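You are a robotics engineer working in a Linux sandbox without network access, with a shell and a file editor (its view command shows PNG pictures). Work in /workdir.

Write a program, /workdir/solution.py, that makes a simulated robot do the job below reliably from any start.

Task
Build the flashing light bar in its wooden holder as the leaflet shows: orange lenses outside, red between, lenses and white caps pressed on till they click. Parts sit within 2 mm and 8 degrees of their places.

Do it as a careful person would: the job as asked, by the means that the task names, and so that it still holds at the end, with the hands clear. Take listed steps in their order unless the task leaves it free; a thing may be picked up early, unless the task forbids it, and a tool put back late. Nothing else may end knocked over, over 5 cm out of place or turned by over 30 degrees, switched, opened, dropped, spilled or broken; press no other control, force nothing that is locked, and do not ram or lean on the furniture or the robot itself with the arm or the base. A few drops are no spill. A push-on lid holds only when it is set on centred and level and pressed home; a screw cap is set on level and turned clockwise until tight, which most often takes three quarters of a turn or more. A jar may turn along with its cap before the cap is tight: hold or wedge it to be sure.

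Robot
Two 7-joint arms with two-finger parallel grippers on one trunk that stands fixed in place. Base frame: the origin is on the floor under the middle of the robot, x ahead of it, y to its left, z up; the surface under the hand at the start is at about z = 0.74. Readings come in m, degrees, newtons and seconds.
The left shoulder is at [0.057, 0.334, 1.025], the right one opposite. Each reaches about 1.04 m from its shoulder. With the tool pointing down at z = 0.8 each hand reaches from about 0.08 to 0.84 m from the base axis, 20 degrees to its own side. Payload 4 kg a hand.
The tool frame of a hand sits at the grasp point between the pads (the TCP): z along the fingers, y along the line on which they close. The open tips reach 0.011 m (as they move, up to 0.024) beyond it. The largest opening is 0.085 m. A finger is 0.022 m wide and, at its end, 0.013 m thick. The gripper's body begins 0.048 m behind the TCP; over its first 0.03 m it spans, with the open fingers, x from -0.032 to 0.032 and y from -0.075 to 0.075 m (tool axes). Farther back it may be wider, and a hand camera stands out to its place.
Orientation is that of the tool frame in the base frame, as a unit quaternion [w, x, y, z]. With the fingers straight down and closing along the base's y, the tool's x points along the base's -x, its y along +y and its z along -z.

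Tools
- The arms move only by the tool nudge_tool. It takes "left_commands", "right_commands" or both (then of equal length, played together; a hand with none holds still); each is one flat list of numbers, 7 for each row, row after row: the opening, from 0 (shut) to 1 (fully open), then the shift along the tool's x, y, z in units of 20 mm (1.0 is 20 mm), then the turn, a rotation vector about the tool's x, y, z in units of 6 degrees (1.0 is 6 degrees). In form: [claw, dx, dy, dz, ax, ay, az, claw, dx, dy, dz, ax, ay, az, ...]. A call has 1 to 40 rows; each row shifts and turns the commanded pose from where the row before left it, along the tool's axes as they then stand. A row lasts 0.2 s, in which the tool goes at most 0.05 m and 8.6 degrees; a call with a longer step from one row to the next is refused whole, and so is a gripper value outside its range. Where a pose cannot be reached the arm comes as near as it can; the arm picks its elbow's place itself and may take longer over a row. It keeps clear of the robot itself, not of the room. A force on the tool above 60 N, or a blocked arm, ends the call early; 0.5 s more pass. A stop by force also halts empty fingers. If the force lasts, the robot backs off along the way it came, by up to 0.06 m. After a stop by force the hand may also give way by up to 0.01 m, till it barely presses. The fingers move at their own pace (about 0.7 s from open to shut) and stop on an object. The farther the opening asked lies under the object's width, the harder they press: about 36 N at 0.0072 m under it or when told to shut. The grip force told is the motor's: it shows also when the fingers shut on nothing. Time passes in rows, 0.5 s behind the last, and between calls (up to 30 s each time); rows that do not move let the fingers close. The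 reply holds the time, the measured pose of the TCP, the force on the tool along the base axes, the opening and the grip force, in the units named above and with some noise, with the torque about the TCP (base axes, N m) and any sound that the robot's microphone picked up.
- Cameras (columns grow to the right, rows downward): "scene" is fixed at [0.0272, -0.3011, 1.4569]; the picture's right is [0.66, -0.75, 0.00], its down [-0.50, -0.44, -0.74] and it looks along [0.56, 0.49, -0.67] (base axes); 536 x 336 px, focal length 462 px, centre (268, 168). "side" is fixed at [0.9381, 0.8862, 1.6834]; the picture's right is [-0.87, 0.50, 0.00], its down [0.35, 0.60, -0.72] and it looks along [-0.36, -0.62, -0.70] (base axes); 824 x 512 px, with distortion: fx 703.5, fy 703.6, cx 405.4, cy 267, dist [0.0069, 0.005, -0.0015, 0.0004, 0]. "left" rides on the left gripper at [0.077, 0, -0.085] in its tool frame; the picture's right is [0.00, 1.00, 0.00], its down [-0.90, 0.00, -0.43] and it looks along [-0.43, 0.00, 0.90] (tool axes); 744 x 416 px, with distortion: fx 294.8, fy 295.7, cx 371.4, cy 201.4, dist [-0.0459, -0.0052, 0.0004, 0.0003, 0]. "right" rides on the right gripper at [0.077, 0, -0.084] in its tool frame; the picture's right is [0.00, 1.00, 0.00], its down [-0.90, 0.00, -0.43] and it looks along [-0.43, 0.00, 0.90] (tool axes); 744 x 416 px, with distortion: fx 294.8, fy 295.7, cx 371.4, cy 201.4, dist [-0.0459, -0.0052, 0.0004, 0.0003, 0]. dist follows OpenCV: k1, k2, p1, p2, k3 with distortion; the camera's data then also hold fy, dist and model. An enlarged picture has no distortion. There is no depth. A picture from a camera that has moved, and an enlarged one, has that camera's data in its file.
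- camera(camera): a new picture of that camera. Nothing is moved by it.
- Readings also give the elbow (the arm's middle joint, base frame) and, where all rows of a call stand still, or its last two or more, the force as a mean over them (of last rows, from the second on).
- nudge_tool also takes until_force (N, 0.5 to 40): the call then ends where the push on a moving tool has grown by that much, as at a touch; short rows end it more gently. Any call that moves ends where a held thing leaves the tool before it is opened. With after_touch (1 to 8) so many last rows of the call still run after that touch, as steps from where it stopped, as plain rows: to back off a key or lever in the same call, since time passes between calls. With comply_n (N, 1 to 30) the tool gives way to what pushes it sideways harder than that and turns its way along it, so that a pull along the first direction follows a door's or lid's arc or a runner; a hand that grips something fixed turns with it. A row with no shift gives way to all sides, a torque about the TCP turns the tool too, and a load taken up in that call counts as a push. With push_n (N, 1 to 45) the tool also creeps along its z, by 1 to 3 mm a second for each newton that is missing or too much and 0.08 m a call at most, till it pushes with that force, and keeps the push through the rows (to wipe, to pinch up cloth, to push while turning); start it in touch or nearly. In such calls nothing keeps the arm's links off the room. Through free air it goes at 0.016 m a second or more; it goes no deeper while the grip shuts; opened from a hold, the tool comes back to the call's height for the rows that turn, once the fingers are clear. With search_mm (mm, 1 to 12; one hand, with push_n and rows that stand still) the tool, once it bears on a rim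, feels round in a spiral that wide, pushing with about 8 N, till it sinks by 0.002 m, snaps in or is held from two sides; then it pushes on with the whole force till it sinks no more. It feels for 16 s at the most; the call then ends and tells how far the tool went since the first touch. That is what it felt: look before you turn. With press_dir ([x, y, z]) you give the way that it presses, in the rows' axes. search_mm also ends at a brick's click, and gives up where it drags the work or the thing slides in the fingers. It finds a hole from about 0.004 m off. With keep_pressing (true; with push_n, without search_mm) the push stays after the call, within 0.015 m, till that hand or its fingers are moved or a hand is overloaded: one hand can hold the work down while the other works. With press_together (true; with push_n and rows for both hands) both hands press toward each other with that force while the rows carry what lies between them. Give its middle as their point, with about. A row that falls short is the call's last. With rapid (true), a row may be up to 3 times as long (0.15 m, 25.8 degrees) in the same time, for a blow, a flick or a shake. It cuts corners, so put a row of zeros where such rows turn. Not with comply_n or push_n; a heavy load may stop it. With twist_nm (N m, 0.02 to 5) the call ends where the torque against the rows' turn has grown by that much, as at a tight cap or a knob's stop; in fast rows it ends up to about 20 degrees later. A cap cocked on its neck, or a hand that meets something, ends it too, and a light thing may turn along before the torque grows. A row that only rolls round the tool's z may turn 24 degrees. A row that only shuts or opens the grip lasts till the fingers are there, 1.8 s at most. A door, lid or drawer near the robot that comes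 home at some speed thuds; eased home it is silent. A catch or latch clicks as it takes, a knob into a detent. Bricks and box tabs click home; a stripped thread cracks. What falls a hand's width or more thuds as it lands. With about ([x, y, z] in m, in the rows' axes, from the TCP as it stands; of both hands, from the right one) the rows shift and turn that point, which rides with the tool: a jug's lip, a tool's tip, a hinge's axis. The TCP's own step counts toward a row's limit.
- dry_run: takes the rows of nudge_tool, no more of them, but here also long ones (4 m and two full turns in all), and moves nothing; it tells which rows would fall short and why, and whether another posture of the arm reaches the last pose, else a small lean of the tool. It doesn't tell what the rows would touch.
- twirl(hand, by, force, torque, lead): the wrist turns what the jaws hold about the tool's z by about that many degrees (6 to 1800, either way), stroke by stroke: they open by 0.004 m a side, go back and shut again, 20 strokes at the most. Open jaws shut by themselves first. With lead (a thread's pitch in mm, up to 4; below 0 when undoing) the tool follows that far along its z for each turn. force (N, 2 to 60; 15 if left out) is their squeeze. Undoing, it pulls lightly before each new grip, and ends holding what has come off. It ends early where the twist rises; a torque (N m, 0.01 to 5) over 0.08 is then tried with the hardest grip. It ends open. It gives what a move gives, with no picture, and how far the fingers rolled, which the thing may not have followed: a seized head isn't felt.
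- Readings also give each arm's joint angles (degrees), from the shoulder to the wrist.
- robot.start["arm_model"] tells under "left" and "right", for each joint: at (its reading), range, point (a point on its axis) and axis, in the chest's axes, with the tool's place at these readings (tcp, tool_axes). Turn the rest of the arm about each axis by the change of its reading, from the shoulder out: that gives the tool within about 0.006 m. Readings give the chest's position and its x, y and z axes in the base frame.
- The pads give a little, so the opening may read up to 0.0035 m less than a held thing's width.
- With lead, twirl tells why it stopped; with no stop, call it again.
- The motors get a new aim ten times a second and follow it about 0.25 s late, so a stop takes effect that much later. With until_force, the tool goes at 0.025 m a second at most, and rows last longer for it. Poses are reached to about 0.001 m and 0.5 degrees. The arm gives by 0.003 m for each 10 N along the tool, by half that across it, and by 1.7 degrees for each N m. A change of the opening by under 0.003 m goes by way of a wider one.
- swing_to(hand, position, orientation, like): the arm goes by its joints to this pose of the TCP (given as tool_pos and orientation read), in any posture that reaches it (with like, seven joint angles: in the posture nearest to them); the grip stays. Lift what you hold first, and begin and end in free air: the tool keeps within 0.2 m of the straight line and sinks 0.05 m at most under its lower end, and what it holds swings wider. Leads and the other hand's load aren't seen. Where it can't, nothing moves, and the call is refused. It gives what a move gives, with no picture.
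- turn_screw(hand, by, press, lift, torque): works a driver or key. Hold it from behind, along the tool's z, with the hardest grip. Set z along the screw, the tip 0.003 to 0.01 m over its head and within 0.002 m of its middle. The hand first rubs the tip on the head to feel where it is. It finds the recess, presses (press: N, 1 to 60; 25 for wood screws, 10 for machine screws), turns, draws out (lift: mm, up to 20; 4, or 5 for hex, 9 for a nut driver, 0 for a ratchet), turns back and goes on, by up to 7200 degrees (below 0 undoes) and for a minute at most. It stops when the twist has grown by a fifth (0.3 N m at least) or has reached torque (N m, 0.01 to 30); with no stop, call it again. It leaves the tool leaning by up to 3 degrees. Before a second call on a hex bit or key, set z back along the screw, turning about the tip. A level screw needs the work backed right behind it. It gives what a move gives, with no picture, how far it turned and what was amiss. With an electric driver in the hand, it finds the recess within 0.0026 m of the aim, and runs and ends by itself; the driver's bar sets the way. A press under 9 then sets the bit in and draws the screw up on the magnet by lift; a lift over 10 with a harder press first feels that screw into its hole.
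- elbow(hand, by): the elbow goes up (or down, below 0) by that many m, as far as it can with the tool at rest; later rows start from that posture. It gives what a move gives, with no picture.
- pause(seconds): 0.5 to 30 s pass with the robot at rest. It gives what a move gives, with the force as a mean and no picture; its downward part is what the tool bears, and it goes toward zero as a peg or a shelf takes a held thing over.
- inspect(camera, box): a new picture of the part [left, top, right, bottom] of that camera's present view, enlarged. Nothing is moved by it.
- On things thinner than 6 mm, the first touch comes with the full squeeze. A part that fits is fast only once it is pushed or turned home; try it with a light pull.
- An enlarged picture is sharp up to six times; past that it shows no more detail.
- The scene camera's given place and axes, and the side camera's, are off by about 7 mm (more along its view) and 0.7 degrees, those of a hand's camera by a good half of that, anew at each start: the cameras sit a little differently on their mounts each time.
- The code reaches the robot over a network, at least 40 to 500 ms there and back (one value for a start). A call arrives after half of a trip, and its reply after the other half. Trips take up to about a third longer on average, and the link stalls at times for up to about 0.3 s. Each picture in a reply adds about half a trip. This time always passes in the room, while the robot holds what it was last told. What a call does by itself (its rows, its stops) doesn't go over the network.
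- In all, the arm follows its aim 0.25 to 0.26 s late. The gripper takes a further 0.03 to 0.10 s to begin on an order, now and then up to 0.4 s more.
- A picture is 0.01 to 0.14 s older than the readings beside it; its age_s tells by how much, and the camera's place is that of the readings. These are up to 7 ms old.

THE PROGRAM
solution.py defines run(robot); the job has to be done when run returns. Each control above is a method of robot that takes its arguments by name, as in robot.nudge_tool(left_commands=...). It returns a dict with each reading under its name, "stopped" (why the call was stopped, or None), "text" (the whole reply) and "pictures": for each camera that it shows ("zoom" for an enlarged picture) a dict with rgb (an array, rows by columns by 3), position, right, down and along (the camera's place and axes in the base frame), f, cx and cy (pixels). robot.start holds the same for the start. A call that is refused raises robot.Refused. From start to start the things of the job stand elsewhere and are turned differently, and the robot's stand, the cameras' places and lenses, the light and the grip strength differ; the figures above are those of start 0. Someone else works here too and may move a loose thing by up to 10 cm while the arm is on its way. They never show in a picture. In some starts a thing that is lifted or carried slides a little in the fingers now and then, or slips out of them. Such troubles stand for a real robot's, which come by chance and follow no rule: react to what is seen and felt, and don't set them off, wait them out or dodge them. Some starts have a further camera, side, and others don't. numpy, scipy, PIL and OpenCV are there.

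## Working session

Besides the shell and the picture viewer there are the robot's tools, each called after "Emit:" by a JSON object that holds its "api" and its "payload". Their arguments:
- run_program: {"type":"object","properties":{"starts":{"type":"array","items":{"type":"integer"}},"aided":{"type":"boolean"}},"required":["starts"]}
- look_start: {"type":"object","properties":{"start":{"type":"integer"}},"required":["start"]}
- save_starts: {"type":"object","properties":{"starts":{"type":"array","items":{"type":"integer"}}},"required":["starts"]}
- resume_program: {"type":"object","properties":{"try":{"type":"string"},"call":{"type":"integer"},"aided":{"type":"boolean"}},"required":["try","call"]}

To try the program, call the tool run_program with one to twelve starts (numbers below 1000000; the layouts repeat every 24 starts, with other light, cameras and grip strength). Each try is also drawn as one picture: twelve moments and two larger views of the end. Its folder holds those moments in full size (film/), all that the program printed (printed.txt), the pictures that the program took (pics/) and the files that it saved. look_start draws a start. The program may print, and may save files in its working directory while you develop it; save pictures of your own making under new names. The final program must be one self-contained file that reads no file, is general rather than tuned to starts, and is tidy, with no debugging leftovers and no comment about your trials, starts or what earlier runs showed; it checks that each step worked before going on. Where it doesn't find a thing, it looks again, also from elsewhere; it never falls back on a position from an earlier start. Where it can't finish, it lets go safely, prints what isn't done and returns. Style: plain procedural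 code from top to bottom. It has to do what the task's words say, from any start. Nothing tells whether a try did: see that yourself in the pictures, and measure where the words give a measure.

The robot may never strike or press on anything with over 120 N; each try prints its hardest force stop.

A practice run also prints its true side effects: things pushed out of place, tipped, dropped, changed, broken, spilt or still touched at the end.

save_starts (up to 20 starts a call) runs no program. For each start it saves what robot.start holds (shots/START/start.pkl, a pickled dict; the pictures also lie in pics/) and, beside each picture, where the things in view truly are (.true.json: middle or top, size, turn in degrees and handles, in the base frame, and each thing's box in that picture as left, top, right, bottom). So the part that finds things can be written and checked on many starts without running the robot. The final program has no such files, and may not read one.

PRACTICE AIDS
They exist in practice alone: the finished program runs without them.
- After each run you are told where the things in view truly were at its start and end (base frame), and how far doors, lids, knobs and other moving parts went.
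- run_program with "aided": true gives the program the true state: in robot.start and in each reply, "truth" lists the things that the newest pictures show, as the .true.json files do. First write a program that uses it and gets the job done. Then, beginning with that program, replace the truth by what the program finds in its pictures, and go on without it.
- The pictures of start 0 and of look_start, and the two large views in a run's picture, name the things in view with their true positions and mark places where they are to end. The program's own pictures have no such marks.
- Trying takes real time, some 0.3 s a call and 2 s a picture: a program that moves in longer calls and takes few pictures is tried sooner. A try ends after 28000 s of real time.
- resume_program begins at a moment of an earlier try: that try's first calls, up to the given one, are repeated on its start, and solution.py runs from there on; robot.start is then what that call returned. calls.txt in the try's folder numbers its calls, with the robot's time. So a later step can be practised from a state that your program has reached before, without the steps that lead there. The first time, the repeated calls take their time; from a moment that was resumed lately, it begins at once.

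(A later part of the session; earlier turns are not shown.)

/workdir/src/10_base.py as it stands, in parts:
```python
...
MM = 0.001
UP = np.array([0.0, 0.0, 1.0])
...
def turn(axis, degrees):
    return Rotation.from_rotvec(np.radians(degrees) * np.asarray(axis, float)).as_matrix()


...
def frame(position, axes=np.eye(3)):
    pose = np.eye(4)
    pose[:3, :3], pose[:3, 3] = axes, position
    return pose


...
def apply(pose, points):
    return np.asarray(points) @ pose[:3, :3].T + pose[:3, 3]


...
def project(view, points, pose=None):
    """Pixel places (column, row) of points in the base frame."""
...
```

```bash
cd /workdir && ls && cat src/10_base.py
```

```text
ba0.py
ba1.py
collect.py
devlib.py
e1.py
e2.py
e3.py
e4.py
e5.py
e6.py
e7.py
m1.py
m2.py
mont.py
pics
runs
shots
solution.py
src
start0
tmp
tr.py
"""Builds the flashing light bar: flasher boards, front cover, post caps, lenses."""
import cv2
import numpy as np
from scipy.ndimage import gaussian_filter1d, map_coordinates
from scipy.optimize import least_squares
from scipy.spatial.transform import Rotation

MM = 0.001
UP = np.array([0.0, 0.0, 1.0])
TABLE = 0.74
SIDE = {"left": 1, "right": -1}
FULL_OPENING = 85 * MM
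REACH = 0.718                  # shoulder to wrist, with the elbow still a little bent
YAW_RANGE = (-20, 280)         # of the left hand; the right one's is its mirror image

arms = {}                      # what is known of each arm: aim, camera mount, its view of the work
now = {}                       # the newest readings


class Trouble(Exception):
    """A step did not work as planned."""


# ---------------------------------------------------------------- frames

def turn(axis, degrees):
    return Rotation.from_rotvec(np.radians(degrees) * np.asarray(axis, float)).as_matrix()


def heading(degrees):
    return np.array([np.cos(np.radians(degrees)), np.sin(np.radians(degrees)), 0.0])


def bearing(vector):
    return np.degrees(np.arctan2(vector[1], vector[0]))


def wrap(degrees):
    return (degrees + 180) % 360 - 180


def frame(position, axes=np.eye(3)):
    pose = np.eye(4)
    pose[:3, :3], pose[:3, 3] = axes, position
    return pose


def shifted(pose, shift):
    return frame(pose[:3, 3] + shift, pose[:3, :3])


def nudged(pose, change):
    """The pose moved by six numbers along and about its own axes (m, radians)."""
    return pose @ frame(change[:3], Rotation.from_rotvec(change[3:6]).as_matrix())


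def apply(pose, points):
    return np.asarray(points) @ pose[:3, :3].T + pose[:3, 3]


def angle_between(a, b):
    return np.degrees(Rotation.from_matrix(a[:3, :3].T @ b[:3, :3]).magnitude())


def tilt_of(pose):
    return np.degrees(np.arccos(np.clip(pose[2, 2], -1, 1)))


def fingers_down(yaw):
    """Tool axes with the fingers down; the camera then looks along the heading yaw."""
    return turn(UP, yaw) @ np.diag([-1.0, 1.0, -1.0])


def leaning(axes, degrees, toward):
    """The axes turned so that the fingers point that far toward a heading."""
    return turn(np.cross(heading(toward), UP), degrees) @ axes


# ---------------------------------------------------------------- the arms

def note(reply):
    now.pop("heard", None)
    now.update(reply)
    return reply


def tool_pose(hand):
    w, x, y, z = now[hand + "_orientation"]
    return frame(now[hand + "_tool_pos"], Rotation.from_quat([x, y, z, w]).as_matrix())


def opening(hand):
    return now[hand + "_grip_width"]


def tip_reach(width):
    """How far the finger tips stand beyond the TCP at an opening."""
    return np.interp(width / MM, [0, 21, 34, 48, 64, 85], [24.2, 24.2, 23.2, 21.2, 17.8, 11]) * MM


def set_up_arms(robot):
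    note(robot.start)
    chest = frame(now["chest position"], np.array(now["chest axes"]).T)
    for hand in SIDE:
        model = robot.start["arm_model"][hand]
        picture = robot.start["pictures"][hand]
        arms[hand] = {
            "shoulder": apply(chest, model["point"][1]),
            "length": np.linalg.norm(np.subtract(model["tcp"], model["point"][5])),
            "aim": tool_pose(hand), "doubt": 1.0, "width": FULL_OPENING,
            "yaw": bearing(-tool_pose(hand)[:3, 0]),
            "lens": picture, "fix": np.zeros(6),
            "mount": np.linalg.inv(tool_pose(hand)) @ make_view(picture)["pose"],
        }


def stretch(hand, pose):
    wrist = pose[:3, 3] - pose[:3, 2] * arms[hand]["length"]
    return np.linalg.norm(wrist - arms[hand]["shoulder"])


def wrist_yaw(hand, pose):
    """The pose's yaw, counted along the way that this wrist can turn."""
    level = np.cross(pose[:3, 1], UP) if abs(pose[2, 1]) < abs(pose[2, 0]) else -pose[:3, 0]
    low = sum(YAW_RANGE) / 2 - 180
    return SIDE[hand] * ((SIDE[hand] * bearing(level) - low) % 360 + low)


def can_reach(hand, pose):
    return (stretch(hand, pose) < REACH
            and YAW_RANGE[0] <= SIDE[hand] * wrist_yaw(hand, pose) <= YAW_RANGE[1])


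def path(hand, start, goal, step):
    """Poses from start to goal; the wrist turns the way that it can."""
    yaws = wrist_yaw(hand, start), wrist_yaw(hand, goal)
    leans = [Rotation.from_matrix(pose[:3, :3] @ fingers_down(yaw).T).as_rotvec()
             for pose, yaw in zip((start, goal), yaws)]
    swing = abs(yaws[1] - yaws[0]) + np.degrees(np.linalg.norm(leans[1] - leans[0]))
    count = int(max(np.linalg.norm(goal[:3, 3] - start[:3, 3]) / step, swing / 8.3) - 1e-6) + 1
    return [frame(start[:3, 3] + (goal[:3, 3] - start[:3, 3]) * t,
                  Rotation.from_rotvec(leans[0] + (leans[1] - leans[0]) * t).as_matrix()
                  @ fingers_down(yaws[0] + (yaws[1] - yaws[0]) * t))
            for t in np.arange(1, count + 1) / count]


def play(robot, hand, poses, **options):
    """Sends the poses as rows and keeps track of where the arm is aimed."""
    arm = arms[hand]
    for first in range(0, len(poses), 40):
        batch, rows, last = poses[first:first + 40], [], arm["aim"]
        for pose in batch:
            change = np.linalg.inv(last) @ pose
            spin = Rotation.from_matrix(change[:3, :3]).as_rotvec(degrees=True)
            rows += [arm["width"] / FULL_OPENING, *(change[:3, 3] / 0.02), *(spin / 6)]
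            last = pose
        reply = note(robot.nudge_tool(**{hand + "_commands": [float(v) for v in rows]}, **options))
        here = tool_pose(hand)
        miss = here[:3, 3] - last[:3, 3]
        if "push_n" in options or (reply["stopped"] and len(options)):
            way = last[:3, 2] if "push_n" in options else last[:3, 3] - arm["aim"][:3, 3]
            way = way / np.linalg.norm(way)
            arm["aim"] = shifted(last, way * (miss @ way))
        else:
            arm["aim"] = last
        if np.linalg.norm(here[:3, 3] - arm["aim"][:3, 3]) > 8 * MM or angle_between(here, last) > 2:
            arm["aim"], arm["doubt"] = here, 1.0
        if reply["stopped"]:
            break
    return reply


def move(robot, hand, *goals, step=40 * MM, **options):
    poses = [arms[hand]["aim"]]
    for goal in goals:
        poses += path(hand, poses[-1], goal, step)
    return play(robot, hand, poses[1:], **options)


def set_fingers(robot, hand, width):
    arms[hand]["width"] = float(np.clip(width, 0, FULL_OPENING))
    return play(robot, hand, [arms[hand]["aim"]])


# ---------------------------------------------------------------- cameras

def make_view(picture, fix=np.zeros(6)):
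    axes = np.stack([picture["right"], picture["down"], picture["along"]], axis=1)
    given = frame(picture["position"], Rotation.from_matrix(axes).as_matrix())
    return dict(picture, given=given, pose=nudged(given, fix))


def project(view, points, pose=None):
    """Pixel places (column, row) of points in the base frame."""
    pose = view["pose"] if pose is None else pose
    local = (np.asarray(points) - pose[:3, 3]) @ pose[:3, :3]
    depth = np.maximum(local[..., 2], 1e-3)
    x, y = local[..., 0] / depth, local[..., 1] / depth
    if "dist" in view:
        k1, k2, p1, p2, k3 = view["dist"]
        r2 = np.minimum(x * x + y * y, 3.0)
        k = 1 + r2 * (k1 + r2 * (k2 + r2 * k3))
        x, y = (x * k + 2 * p1 * x * y + p2 * (r2 + 2 * x * x),
                y * k + 2 * p2 * x * y + p1 * (r2 + 2 * y * y))
    return np.stack([view["f"] * x + view["cx"] - 0.5,
                     view.get("fy", view["f"]) * y + view["cy"] - 0.5], axis=-1)


def look(robot, hand, points=None, margin=10):
    """A picture of the hand's camera, enlarged on the points if any are given."""
    arm = arms[hand]
    if points is None:
        picture = note(robot.camera(camera=hand))["pictures"][hand]
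    else:
        pixels = project(arm["lens"], points, nudged(tool_pose(hand) @ arm["mount"], arm["fix"]))
        size = np.array(arm["lens"]["rgb"].shape[1::-1])
        span = size * np.clip(max((np.ptp(pixels, axis=0) + 2 * margin) / size), 1 / 6, 0.85)
        corner = np.clip((pixels.min(0) + pixels.max(0) - span) / 2, 0, size - span)
        box = [int(v) for v in (*corner, *(corner + span))]
        picture = note(robot.inspect(camera=hand, box=box))["pictures"]["zoom"]
    return dict(make_view(picture, arm["fix"]), tool=tool_pose(hand), opening=opening(hand))


def viewpoint(hand, target, yaw, distance, lean=0):
    """A tool pose from which the camera sees the target clear of the fingers."""
    toward = bearing(target - arms[hand]["shoulder"])
    for degrees in range(lean, 60, 2):
        axes = leaning(fingers_down(yaw), degrees, toward)
        sight = arms[hand]["mount"][:3, 3] + distance * np.array([-0.26, 0, 0.966])
        pose = frame(target - axes @ sight, axes)
        if stretch(hand, pose) < REACH:
            break
    return pose


def box_corners(pose, *half):
    signs = np.array([[x, y, z] for x in (-1, 1) for y in (-1, 1) for z in (-1, 1)])
    return apply(pose, signs * np.array(half) * MM)


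def park(robot, hand):
    """Swings the hand to its own side, in a posture that leaves the wrist free to turn."""
    arm = arms[hand]
    if arm.get("parked") is arm["aim"]:
        return
    low = arm["aim"][2, 3]
    if low < TABLE + 0.14:
        move(robot, hand, shifted(arm["aim"], UP * (TABLE + 0.14 - low)))
    goal = frame(arm["shoulder"] + [0.36, SIDE[hand] * 0.08, -0.02], fingers_down(SIDE[hand] * 60))
    x, y, z, w = Rotation.from_matrix(goal[:3, :3]).as_quat()
    try:
        note(robot.swing_to(hand=hand, position=goal[:3, 3].tolist(), orientation=[w, x, y, z],
                            like=[-25, 15, -20, 105, 5, 60, 100]))
        arm["aim"] = tool_pose(hand)
    except robot.Refused as e:
        print('REFUSED', e)
        move(robot, hand, goal)
    arm["parked"] = arm["aim"]
```

```bash
cd /workdir && cat collect.py && cat m2.py && ls runs && ls runs/012_start2
```

```text
import pickle
LOG=[]
def keep(v,tag,h,**kw):
    v=dict(v); v['rgb']=cv2.imencode('.png',v['rgb'])[1]
    LOG.append(dict(v=v,tag=tag,h=h,truth=now.get('truth'),**kw)); return v
def run(robot):
    set_up_arms(robot)
    T=robot.start['truth']
    lamp=[t for t in T if t['name']=='grey back plate']
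    if lamp: c=np.array(lamp[0]['centre'])
    else: c=np.array([t for t in T if t['name']=='red signal lamp'][0]['centre'])+[0.135,-0.355,0]
    c[2]=0.75; print('plate',c)
    P=frame(c,turn(UP,-90))
    for h in ('right','left'):
        sg=SIDE[h]; o='right' if h=='left' else 'left'
        park(robot,o); print(now['clock'],now[o+'_joint angles']); park(robot,h); print(now['clock'],now[h+'_joint angles'])
        for yaw,d,lean in ((130,0.22,0),(90,0.26,0),(10,0.19,28),(0,0.24,0)):
            r=move(robot,h,viewpoint(h,c,sg*yaw,d,lean)); note(robot.pause(seconds=0.5))
            print(h,yaw,now[h+'_joint angles'],r['stopped'])
            keep(look(robot,h,box_corners(P,130,42,5)),'cal',h,c=c)
            if yaw==90: keep(look(robot,h,box_corners(tool_pose(h),12,52,12),5),'fingers',h)
    for dx,dy in ((0.1,-0.11),(-0.1,-0.11),(-0.1,0.19),(0.1,0.19)):
        t=c+[dx,dy,-0.01]
        r=move(robot,h,viewpoint(h,t,0,0.3)); 
        keep(look(robot,h,box_corners(frame(t),115,180,0),0),'survey',h,t=t)
    for t in T:
        p=np.array(t['centre'])
        if t['name']=='flasher unit' or (t['name']=='white post cap' and p[0]<c[0]+0.03):
            for yaw in ((0,70) if t['tilt']>0 or p[2]>0.75 else (20,)):
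                g=viewpoint(h,p,yaw,0.19); move(robot,h,g)
                keep(look(robot,h,box_corners(frame(p),35,35,5),0),t['name'],h,t=t)
    pickle.dump(LOG,open('log.pkl','wb'))
from ba0 import *
from scipy.ndimage import map_coordinates, gaussian_filter1d
D0=pickle.load(open('tmp/D0.pkl','rb'))
def wood(rgb):
    f=rgb.astype(np.float32)+8
    return (f[...,0]-f[...,2])/(f[...,0]+f[...,2])
def W(x,U):
    a=x[2]; c,s=np.cos(a),np.sin(a)
    return np.stack([x[0]+(c*U[...,0]-s*U[...,1])/1e3,x[1]+(s*U[...,0]+c*U[...,1])/1e3,0.74+x[3]+U[...,2]/1e3],-1)
# edges: (axis, sign, kind)
names=['hl_far','hw_far','hl_near','hw_near','pl','pw_far','pw_near','zh','zp']
g0=np.array([125,39,125,39,113,26,26,8,13.])
def model(g,Cl):
    U=[];T=[];N=[]
    def add(a,b,n,nrm):
        a,b=np.array(a,float),np.array(b,float)
        for t in np.linspace(0,1,n): U.append(a+(b-a)*t); T.append((b-a)/np.linalg.norm(b-a)); N.append(nrm)
    for s in (1,-1):
        near=Cl[0]*s>125
        l,z=(g[2],0) if near else (g[0],g[7])
        if near or abs(Cl[0]*s-121)<(Cl[2]-13)*0.6: add([s*l,-34,z],[s*l,34,z],20,[-s,0,0])
        near=Cl[1]*s>39
        l,z=(g[3],0) if near else (g[1],g[7])
        add([-115,s*l,z],[115,s*l,z],60,[0,-s,0])
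        near=Cl[1]*s>26
        l,z=(g[6],g[7]) if near else (g[5],g[8])
        add([-84,s*l,z],[84,s*l,z],45,[0,s,0])
        add([s*g[4],-22,g[8]],[s*g[4],22,g[8]],15,[s,0,0])
    return np.array(U),np.array(T),np.array(N)
def measure(pic,ch,P,Tn,Nn,D,rng):
    q=proj(pic,P,D); t=proj(pic,Tn,D)-q; t/=np.linalg.norm(t,axis=1)[:,None]; n=np.stack([-t[:,1],t[:,0]],1)
    n*=np.sign(((proj(pic,Nn,D)-q)*n).sum(1))[:,None]
    s=np.arange(-rng,rng+.01,.25)
    pr=0
    for k in (-2,-1,0,1,2):
        X=q[:,None]+n[:,None]*s[None,:,None]+t[:,None]*k-0.5
        pr=pr+map_coordinates(ch,[X[...,1],X[...,0]],order=1,cval=np.nan)/5
    d=gaussian_filter1d(pr,4,axis=1,order=1)*4
    ok=np.isfinite(d).all(1); d[~ok]=0
    i=np.clip(d.argmax(1),1,len(s)-2); r=np.arange(len(d))
    a,b,c=d[r,i-1],d[r,i],d[r,i+1]
    off=s[i]+.25*.5*(a-c)/np.minimum(a-2*b+c,-1e-9)
    ok&=(b>0.03)&(i>1)&(i<len(s)-2)
    return q+n*off[:,None],n,ok
for tag in ('plate','wide'):
  for h in ('left','right'):
    V=[l['pic'] for l in L if l['cam']==h and l['tag']==tag]; CH=[wood(v['rgb']) for v in V]
    x=np.r_[D0[h],0.575,0.055,-np.pi/2,0,g0]
    for it,rng in enumerate((10,6,4)):
        obs=[]
        for v,ch in zip(V,CH):
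            C=fixcam(v,x[:6])[0]; Cl=np.array([-(C[1]-0.055),C[0]-0.575,C[2]-0.74])*1e3
            U,T,N=model(x[10:],Cl)
            dU=np.stack([model(x[10:]+e,Cl)[0]-U for e in np.eye(len(g0))],-1)
            q,n,ok=measure(v,ch,W(x[6:10],U),W(x[6:10],U+T),W(x[6:10],U+N),x[:6],rng)
            obs.append((v,U[ok]-dU[ok]@x[10:],dU[ok],q[ok],n[ok]))
        def f(x):
            return np.concatenate([((proj(v,W(x[6:10],U+dU@x[10:]),x[:6])-q)*n).sum(1) for v,U,dU,q,n in obs]+[(x[10:]-g0)*0.3])
        s=least_squares(f,x,loss='cauchy',f_scale=0.5,x_scale=np.r_[np.ones(10)*1e-3,np.ones(len(g0))]); x=s.x
    print(tag,h,'D',x[:3]*1e3,np.degrees(x[3:6]),'plate',x[6:8]*1e3,np.degrees(x[8]),x[9]*1e3,'med',np.median(abs(s.fun)))
    print('   ',dict(zip(names,np.round(x[10:],2).tolist())))
    pv=[]
    for v,U,dU,q,n in obs:
        s2=least_squares(lambda y:((proj(v,W(x[6:10]+np.r_[y,0],U+dU@x[10:]),x[:6])-q)*n).sum(1),np.zeros(3),loss='cauchy',f_scale=.5,x_scale=1e-3)
        pv.append([s2.x[0]*1e3,s2.x[1]*1e3,np.degrees(s2.x[2]),np.median(abs(s2.fun))])
    print(np.round(np.array(pv).T,2))
002_start0
003_start1
004_start0
005_start0
006_start0
007_start0
008_start0
009_start0
010_start0
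011_start1
011_start5
012_start10
012_start2
012_start4
012_start5
012_start6
012_start7
012_start8
012_start9
calls.txt
film
film.png
log.pkl
pics
printed.txt
solution.py
```

```bash
cd /workdir && cat > dev.py <<'EOF'
import pickle, sys, glob, os, time
import numpy as np, cv2
np.set_printoptions(precision=3, suppress=True, linewidth=170)
def load_src(*names):
    g={}
    for f in sorted(glob.glob('/workdir/src/*.py')):
        if not names or any(n in f for n in names): exec(compile(open(f).read(),f,'exec'),g)
    return g
def load_log(d):
    L=pickle.load(open(d+'/log.pkl','rb'))
    for l in L:
        if 'v' in l and l['v']['rgb'].ndim<3: l['v']['rgb']=cv2.imdecode(l['v']['rgb'],1)
    return L
def sheet(imgs,cols,out,scale=1):
    imgs=[cv2.resize(i,None,fx=scale,fy=scale,interpolation=cv2.INTER_AREA if scale<1 else cv2.INTER_CUBIC) for i in imgs]
    h=max(i.shape[0] for i in imgs); w=max(i.shape[1] for i in imgs)
    rows=(len(imgs)+cols-1)//cols
    S=np.zeros((rows*h,cols*w,3),np.uint8)
    for k,i in enumerate(imgs):
        if i.ndim==2: i=np.dstack([i]*3)
        S[k//cols*h:k//cols*h+i.shape[0],k%cols*w:k%cols*w+i.shape[1]]=i
    cv2.imwrite(out,S[...,::-1])
EOF
python3 -c "
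from dev import *
L=load_log('runs/012_start4')
print([(l['tag'],l['h']) for l in L])
sheet([l['v']['rgb'] for l in L if l['tag'] in('cal','fingers')],3,'tmp/a.png',0.8)
sheet([l['v']['rgb'] for l in L if l['tag'] not in('cal','fingers')],3,'tmp/b.png',0.8)
print({k:(v if k!='rgb' else v.shape) for k,v in L[0]['v'].items()})
"
```

```text
[('cal', 'right'), ('cal', 'right'), ('fingers', 'right'), ('cal', 'right'), ('cal', 'right'), ('cal', 'left'), ('cal', 'left'), ('fingers', 'left'), ('cal', 'left'), ('cal', 'left'), ('survey', 'left'), ('survey', 'left'), ('survey', 'left'), ('survey', 'left'), ('flasher unit', 'left'), ('flasher unit', 'left'), ('flasher unit', 'left'), ('flasher unit', 'left'), ('flasher unit', 'left'), ('white post cap', 'left')]
{'position': array([0.662, 0.152, 0.965]), 'right': array([ 0.769, -0.639, -0.004]), 'down': array([-0.575, -0.695,  0.433]), 'along': array([-0.279, -0.331, -0.901]), 'f': 304.7, 'cx': 401.6, 'cy': 241.4, 'age_s': 0.138, 'rgb': (417, 744, 3), 'given': array([[ 0.769, -0.575, -0.279,  0.662],
       [-0.639, -0.694, -0.331,  0.152],
       [-0.004,  0.433, -0.902,  0.965],
       [ 0.   ,  0.   ,  0.   ,  1.   ]]), 'pose': array([[ 0.769, -0.575, -0.279,  0.662],
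       [-0.639, -0.694, -0.331,  0.152],
       [-0.004,  0.433, -0.902,  0.965],
       [ 0.   ,  0.   ,  0.   ,  1.   ]]), 'tool': array([[ 0.639,  0.77 , -0.004,  0.611],
       [ 0.77 , -0.639,  0.   ,  0.093],
       [-0.003, -0.004, -1.   ,  0.881],
       [ 0.   ,  0.   ,  0.   ,  1.   ]]), 'opening': 0.0855}
```

View /workdir/tmp/a.png

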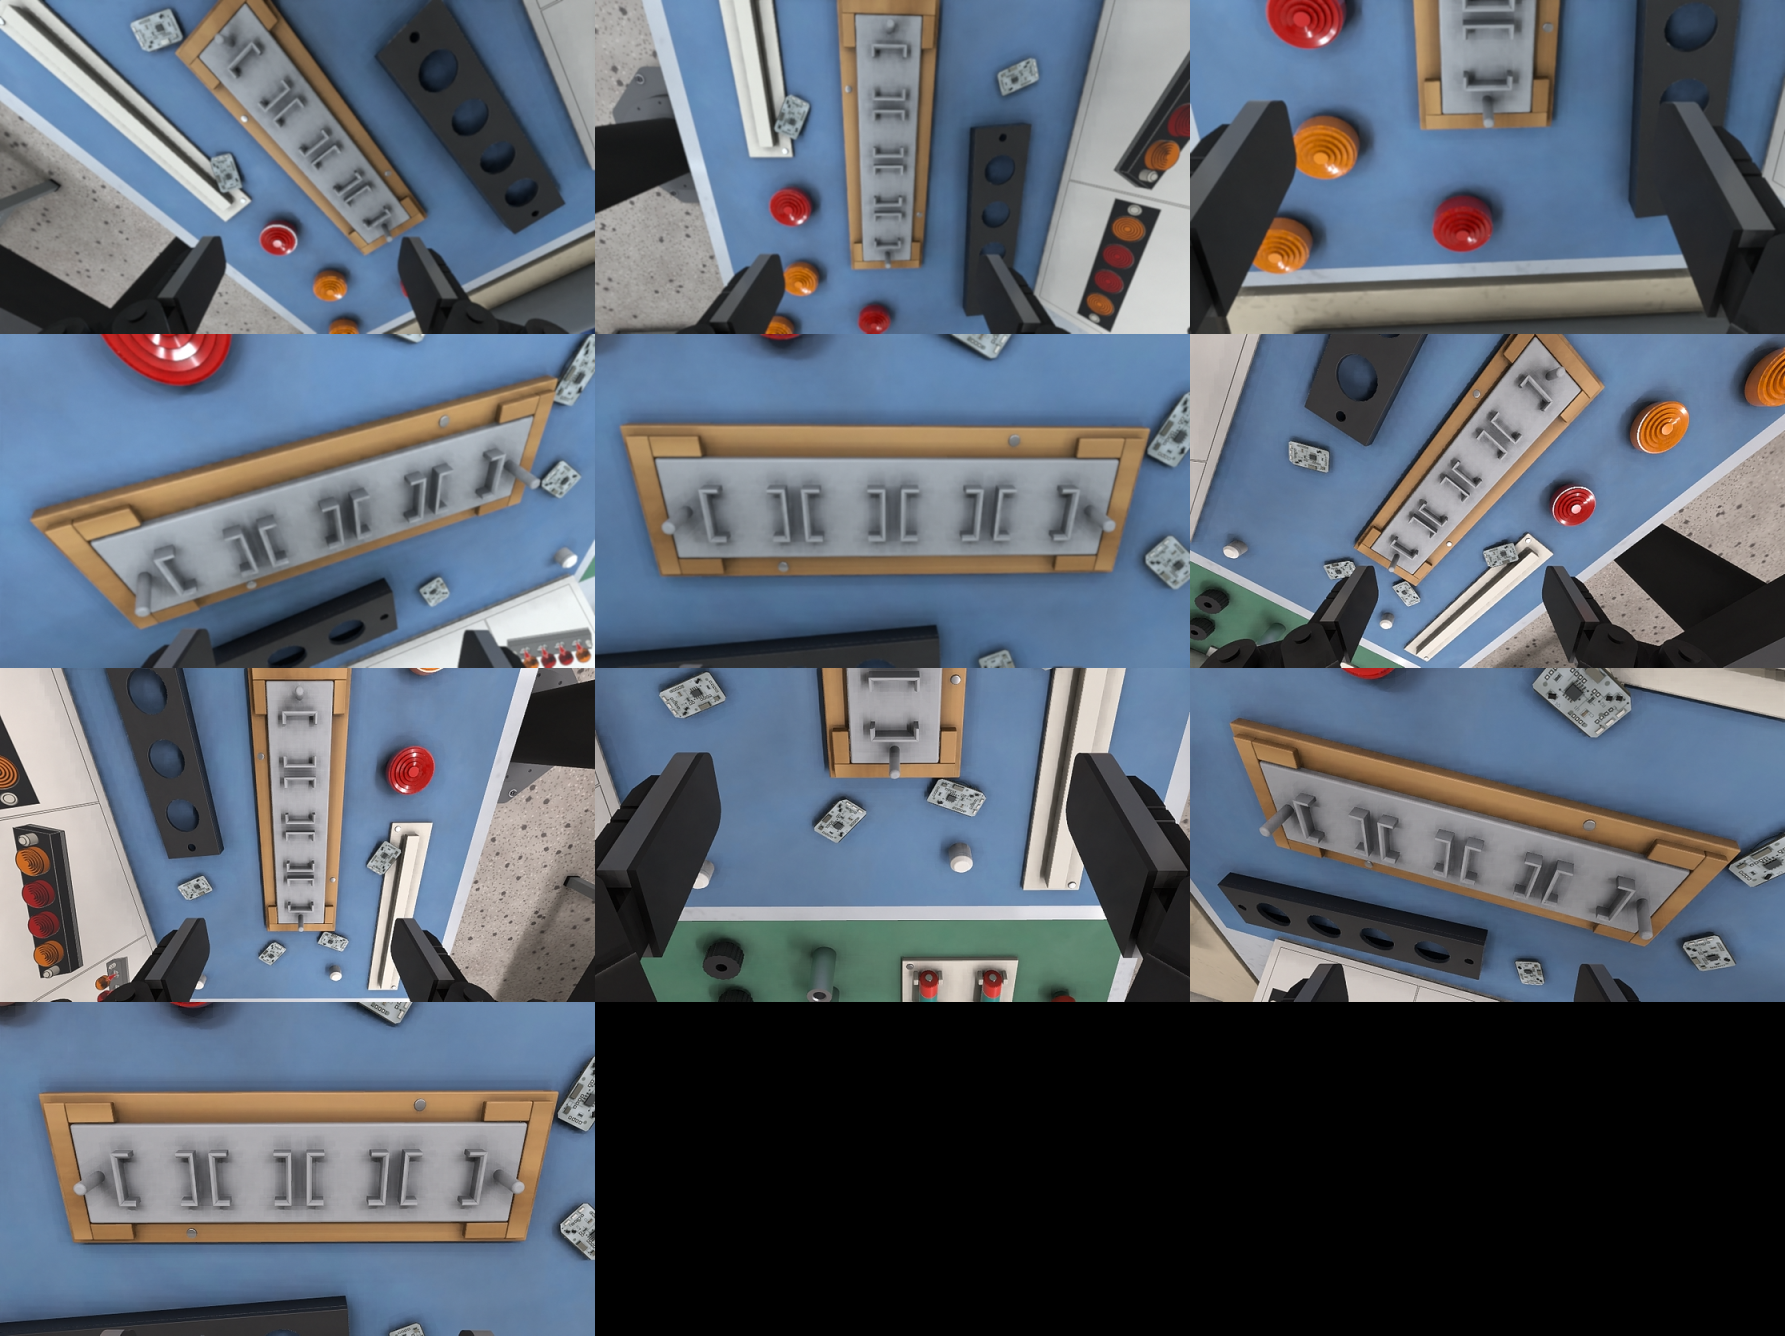

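View /workdir/tmp/b.png

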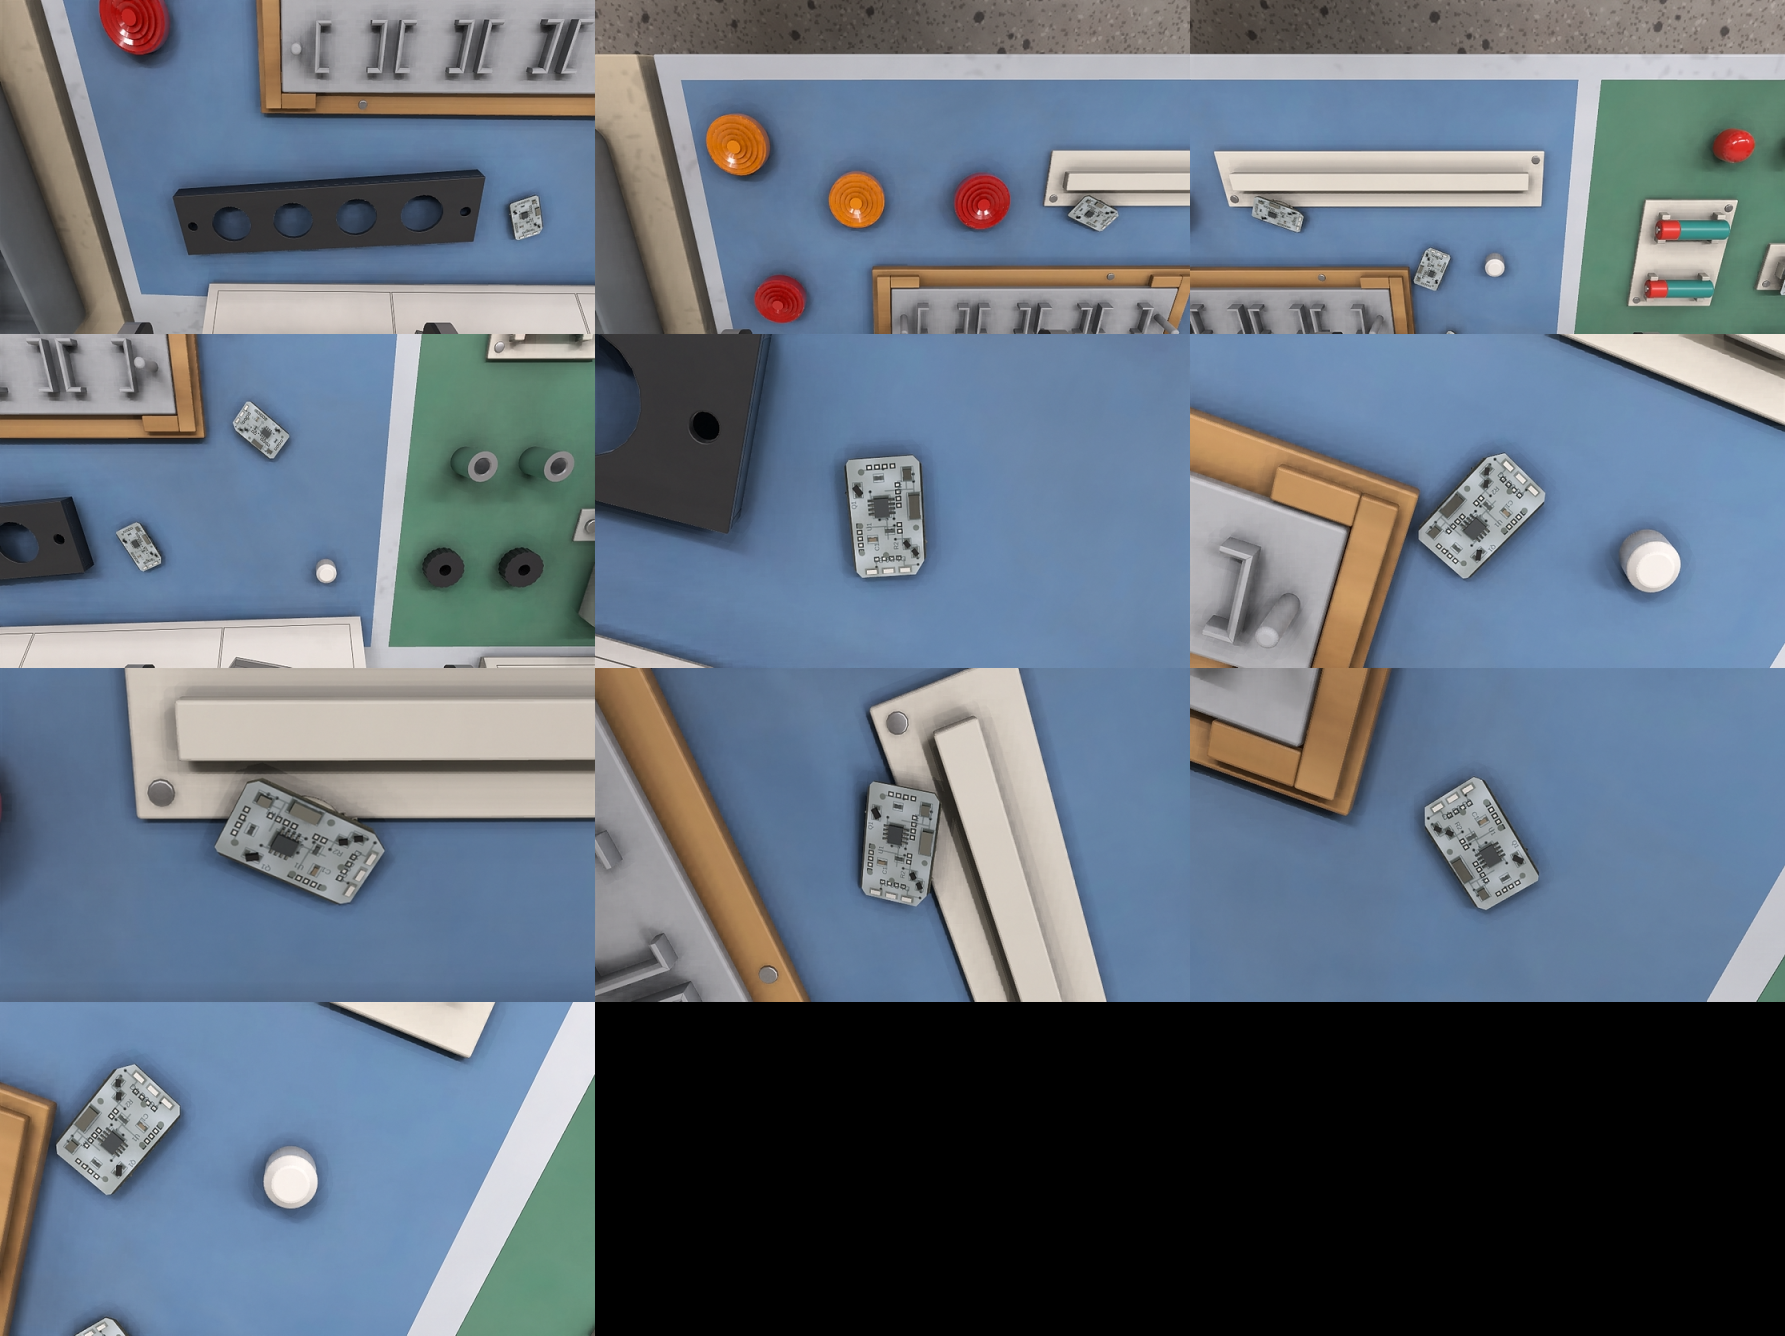

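```bash
cd /workdir && python3 -c "
from dev import *
G=load_src('10_'); globals().update(G)
def rect(v,pose,hx,hy,px):
    xs,ys=np.meshgrid(np.arange(-hx,hx,px)+px/2,np.arange(-hy,hy,px)+px/2)
    q=project(v,apply(pose,np.stack([xs,-ys,0*xs],-1)*MM)).astype(np.float32)
    return cv2.remap(v['rgb'],q[...,0],q[...,1],cv2.INTER_LINEAR)
out=[]
for d in ['runs/011_start1']+sorted(glob.glob('runs/012*')):
    L=load_log(d); c=L[0]['c']
    P=frame([c[0],c[1]+0.04,0.74],turn(UP,-90))
    M=None
    for l in L:
        if l['tag']=='survey':
            r=rect(l['v'],P,370,240,1.25)
            M=r if M is None else np.where(M.sum(-1,keepdims=True)>0,M,r)
    cv2.putText(M,d[9:],(5,20),0,0.7,(255,255,0),2); out.append(M)
sheet(out,3,'tmp/a.png')
"
```

```text
(no output)
```

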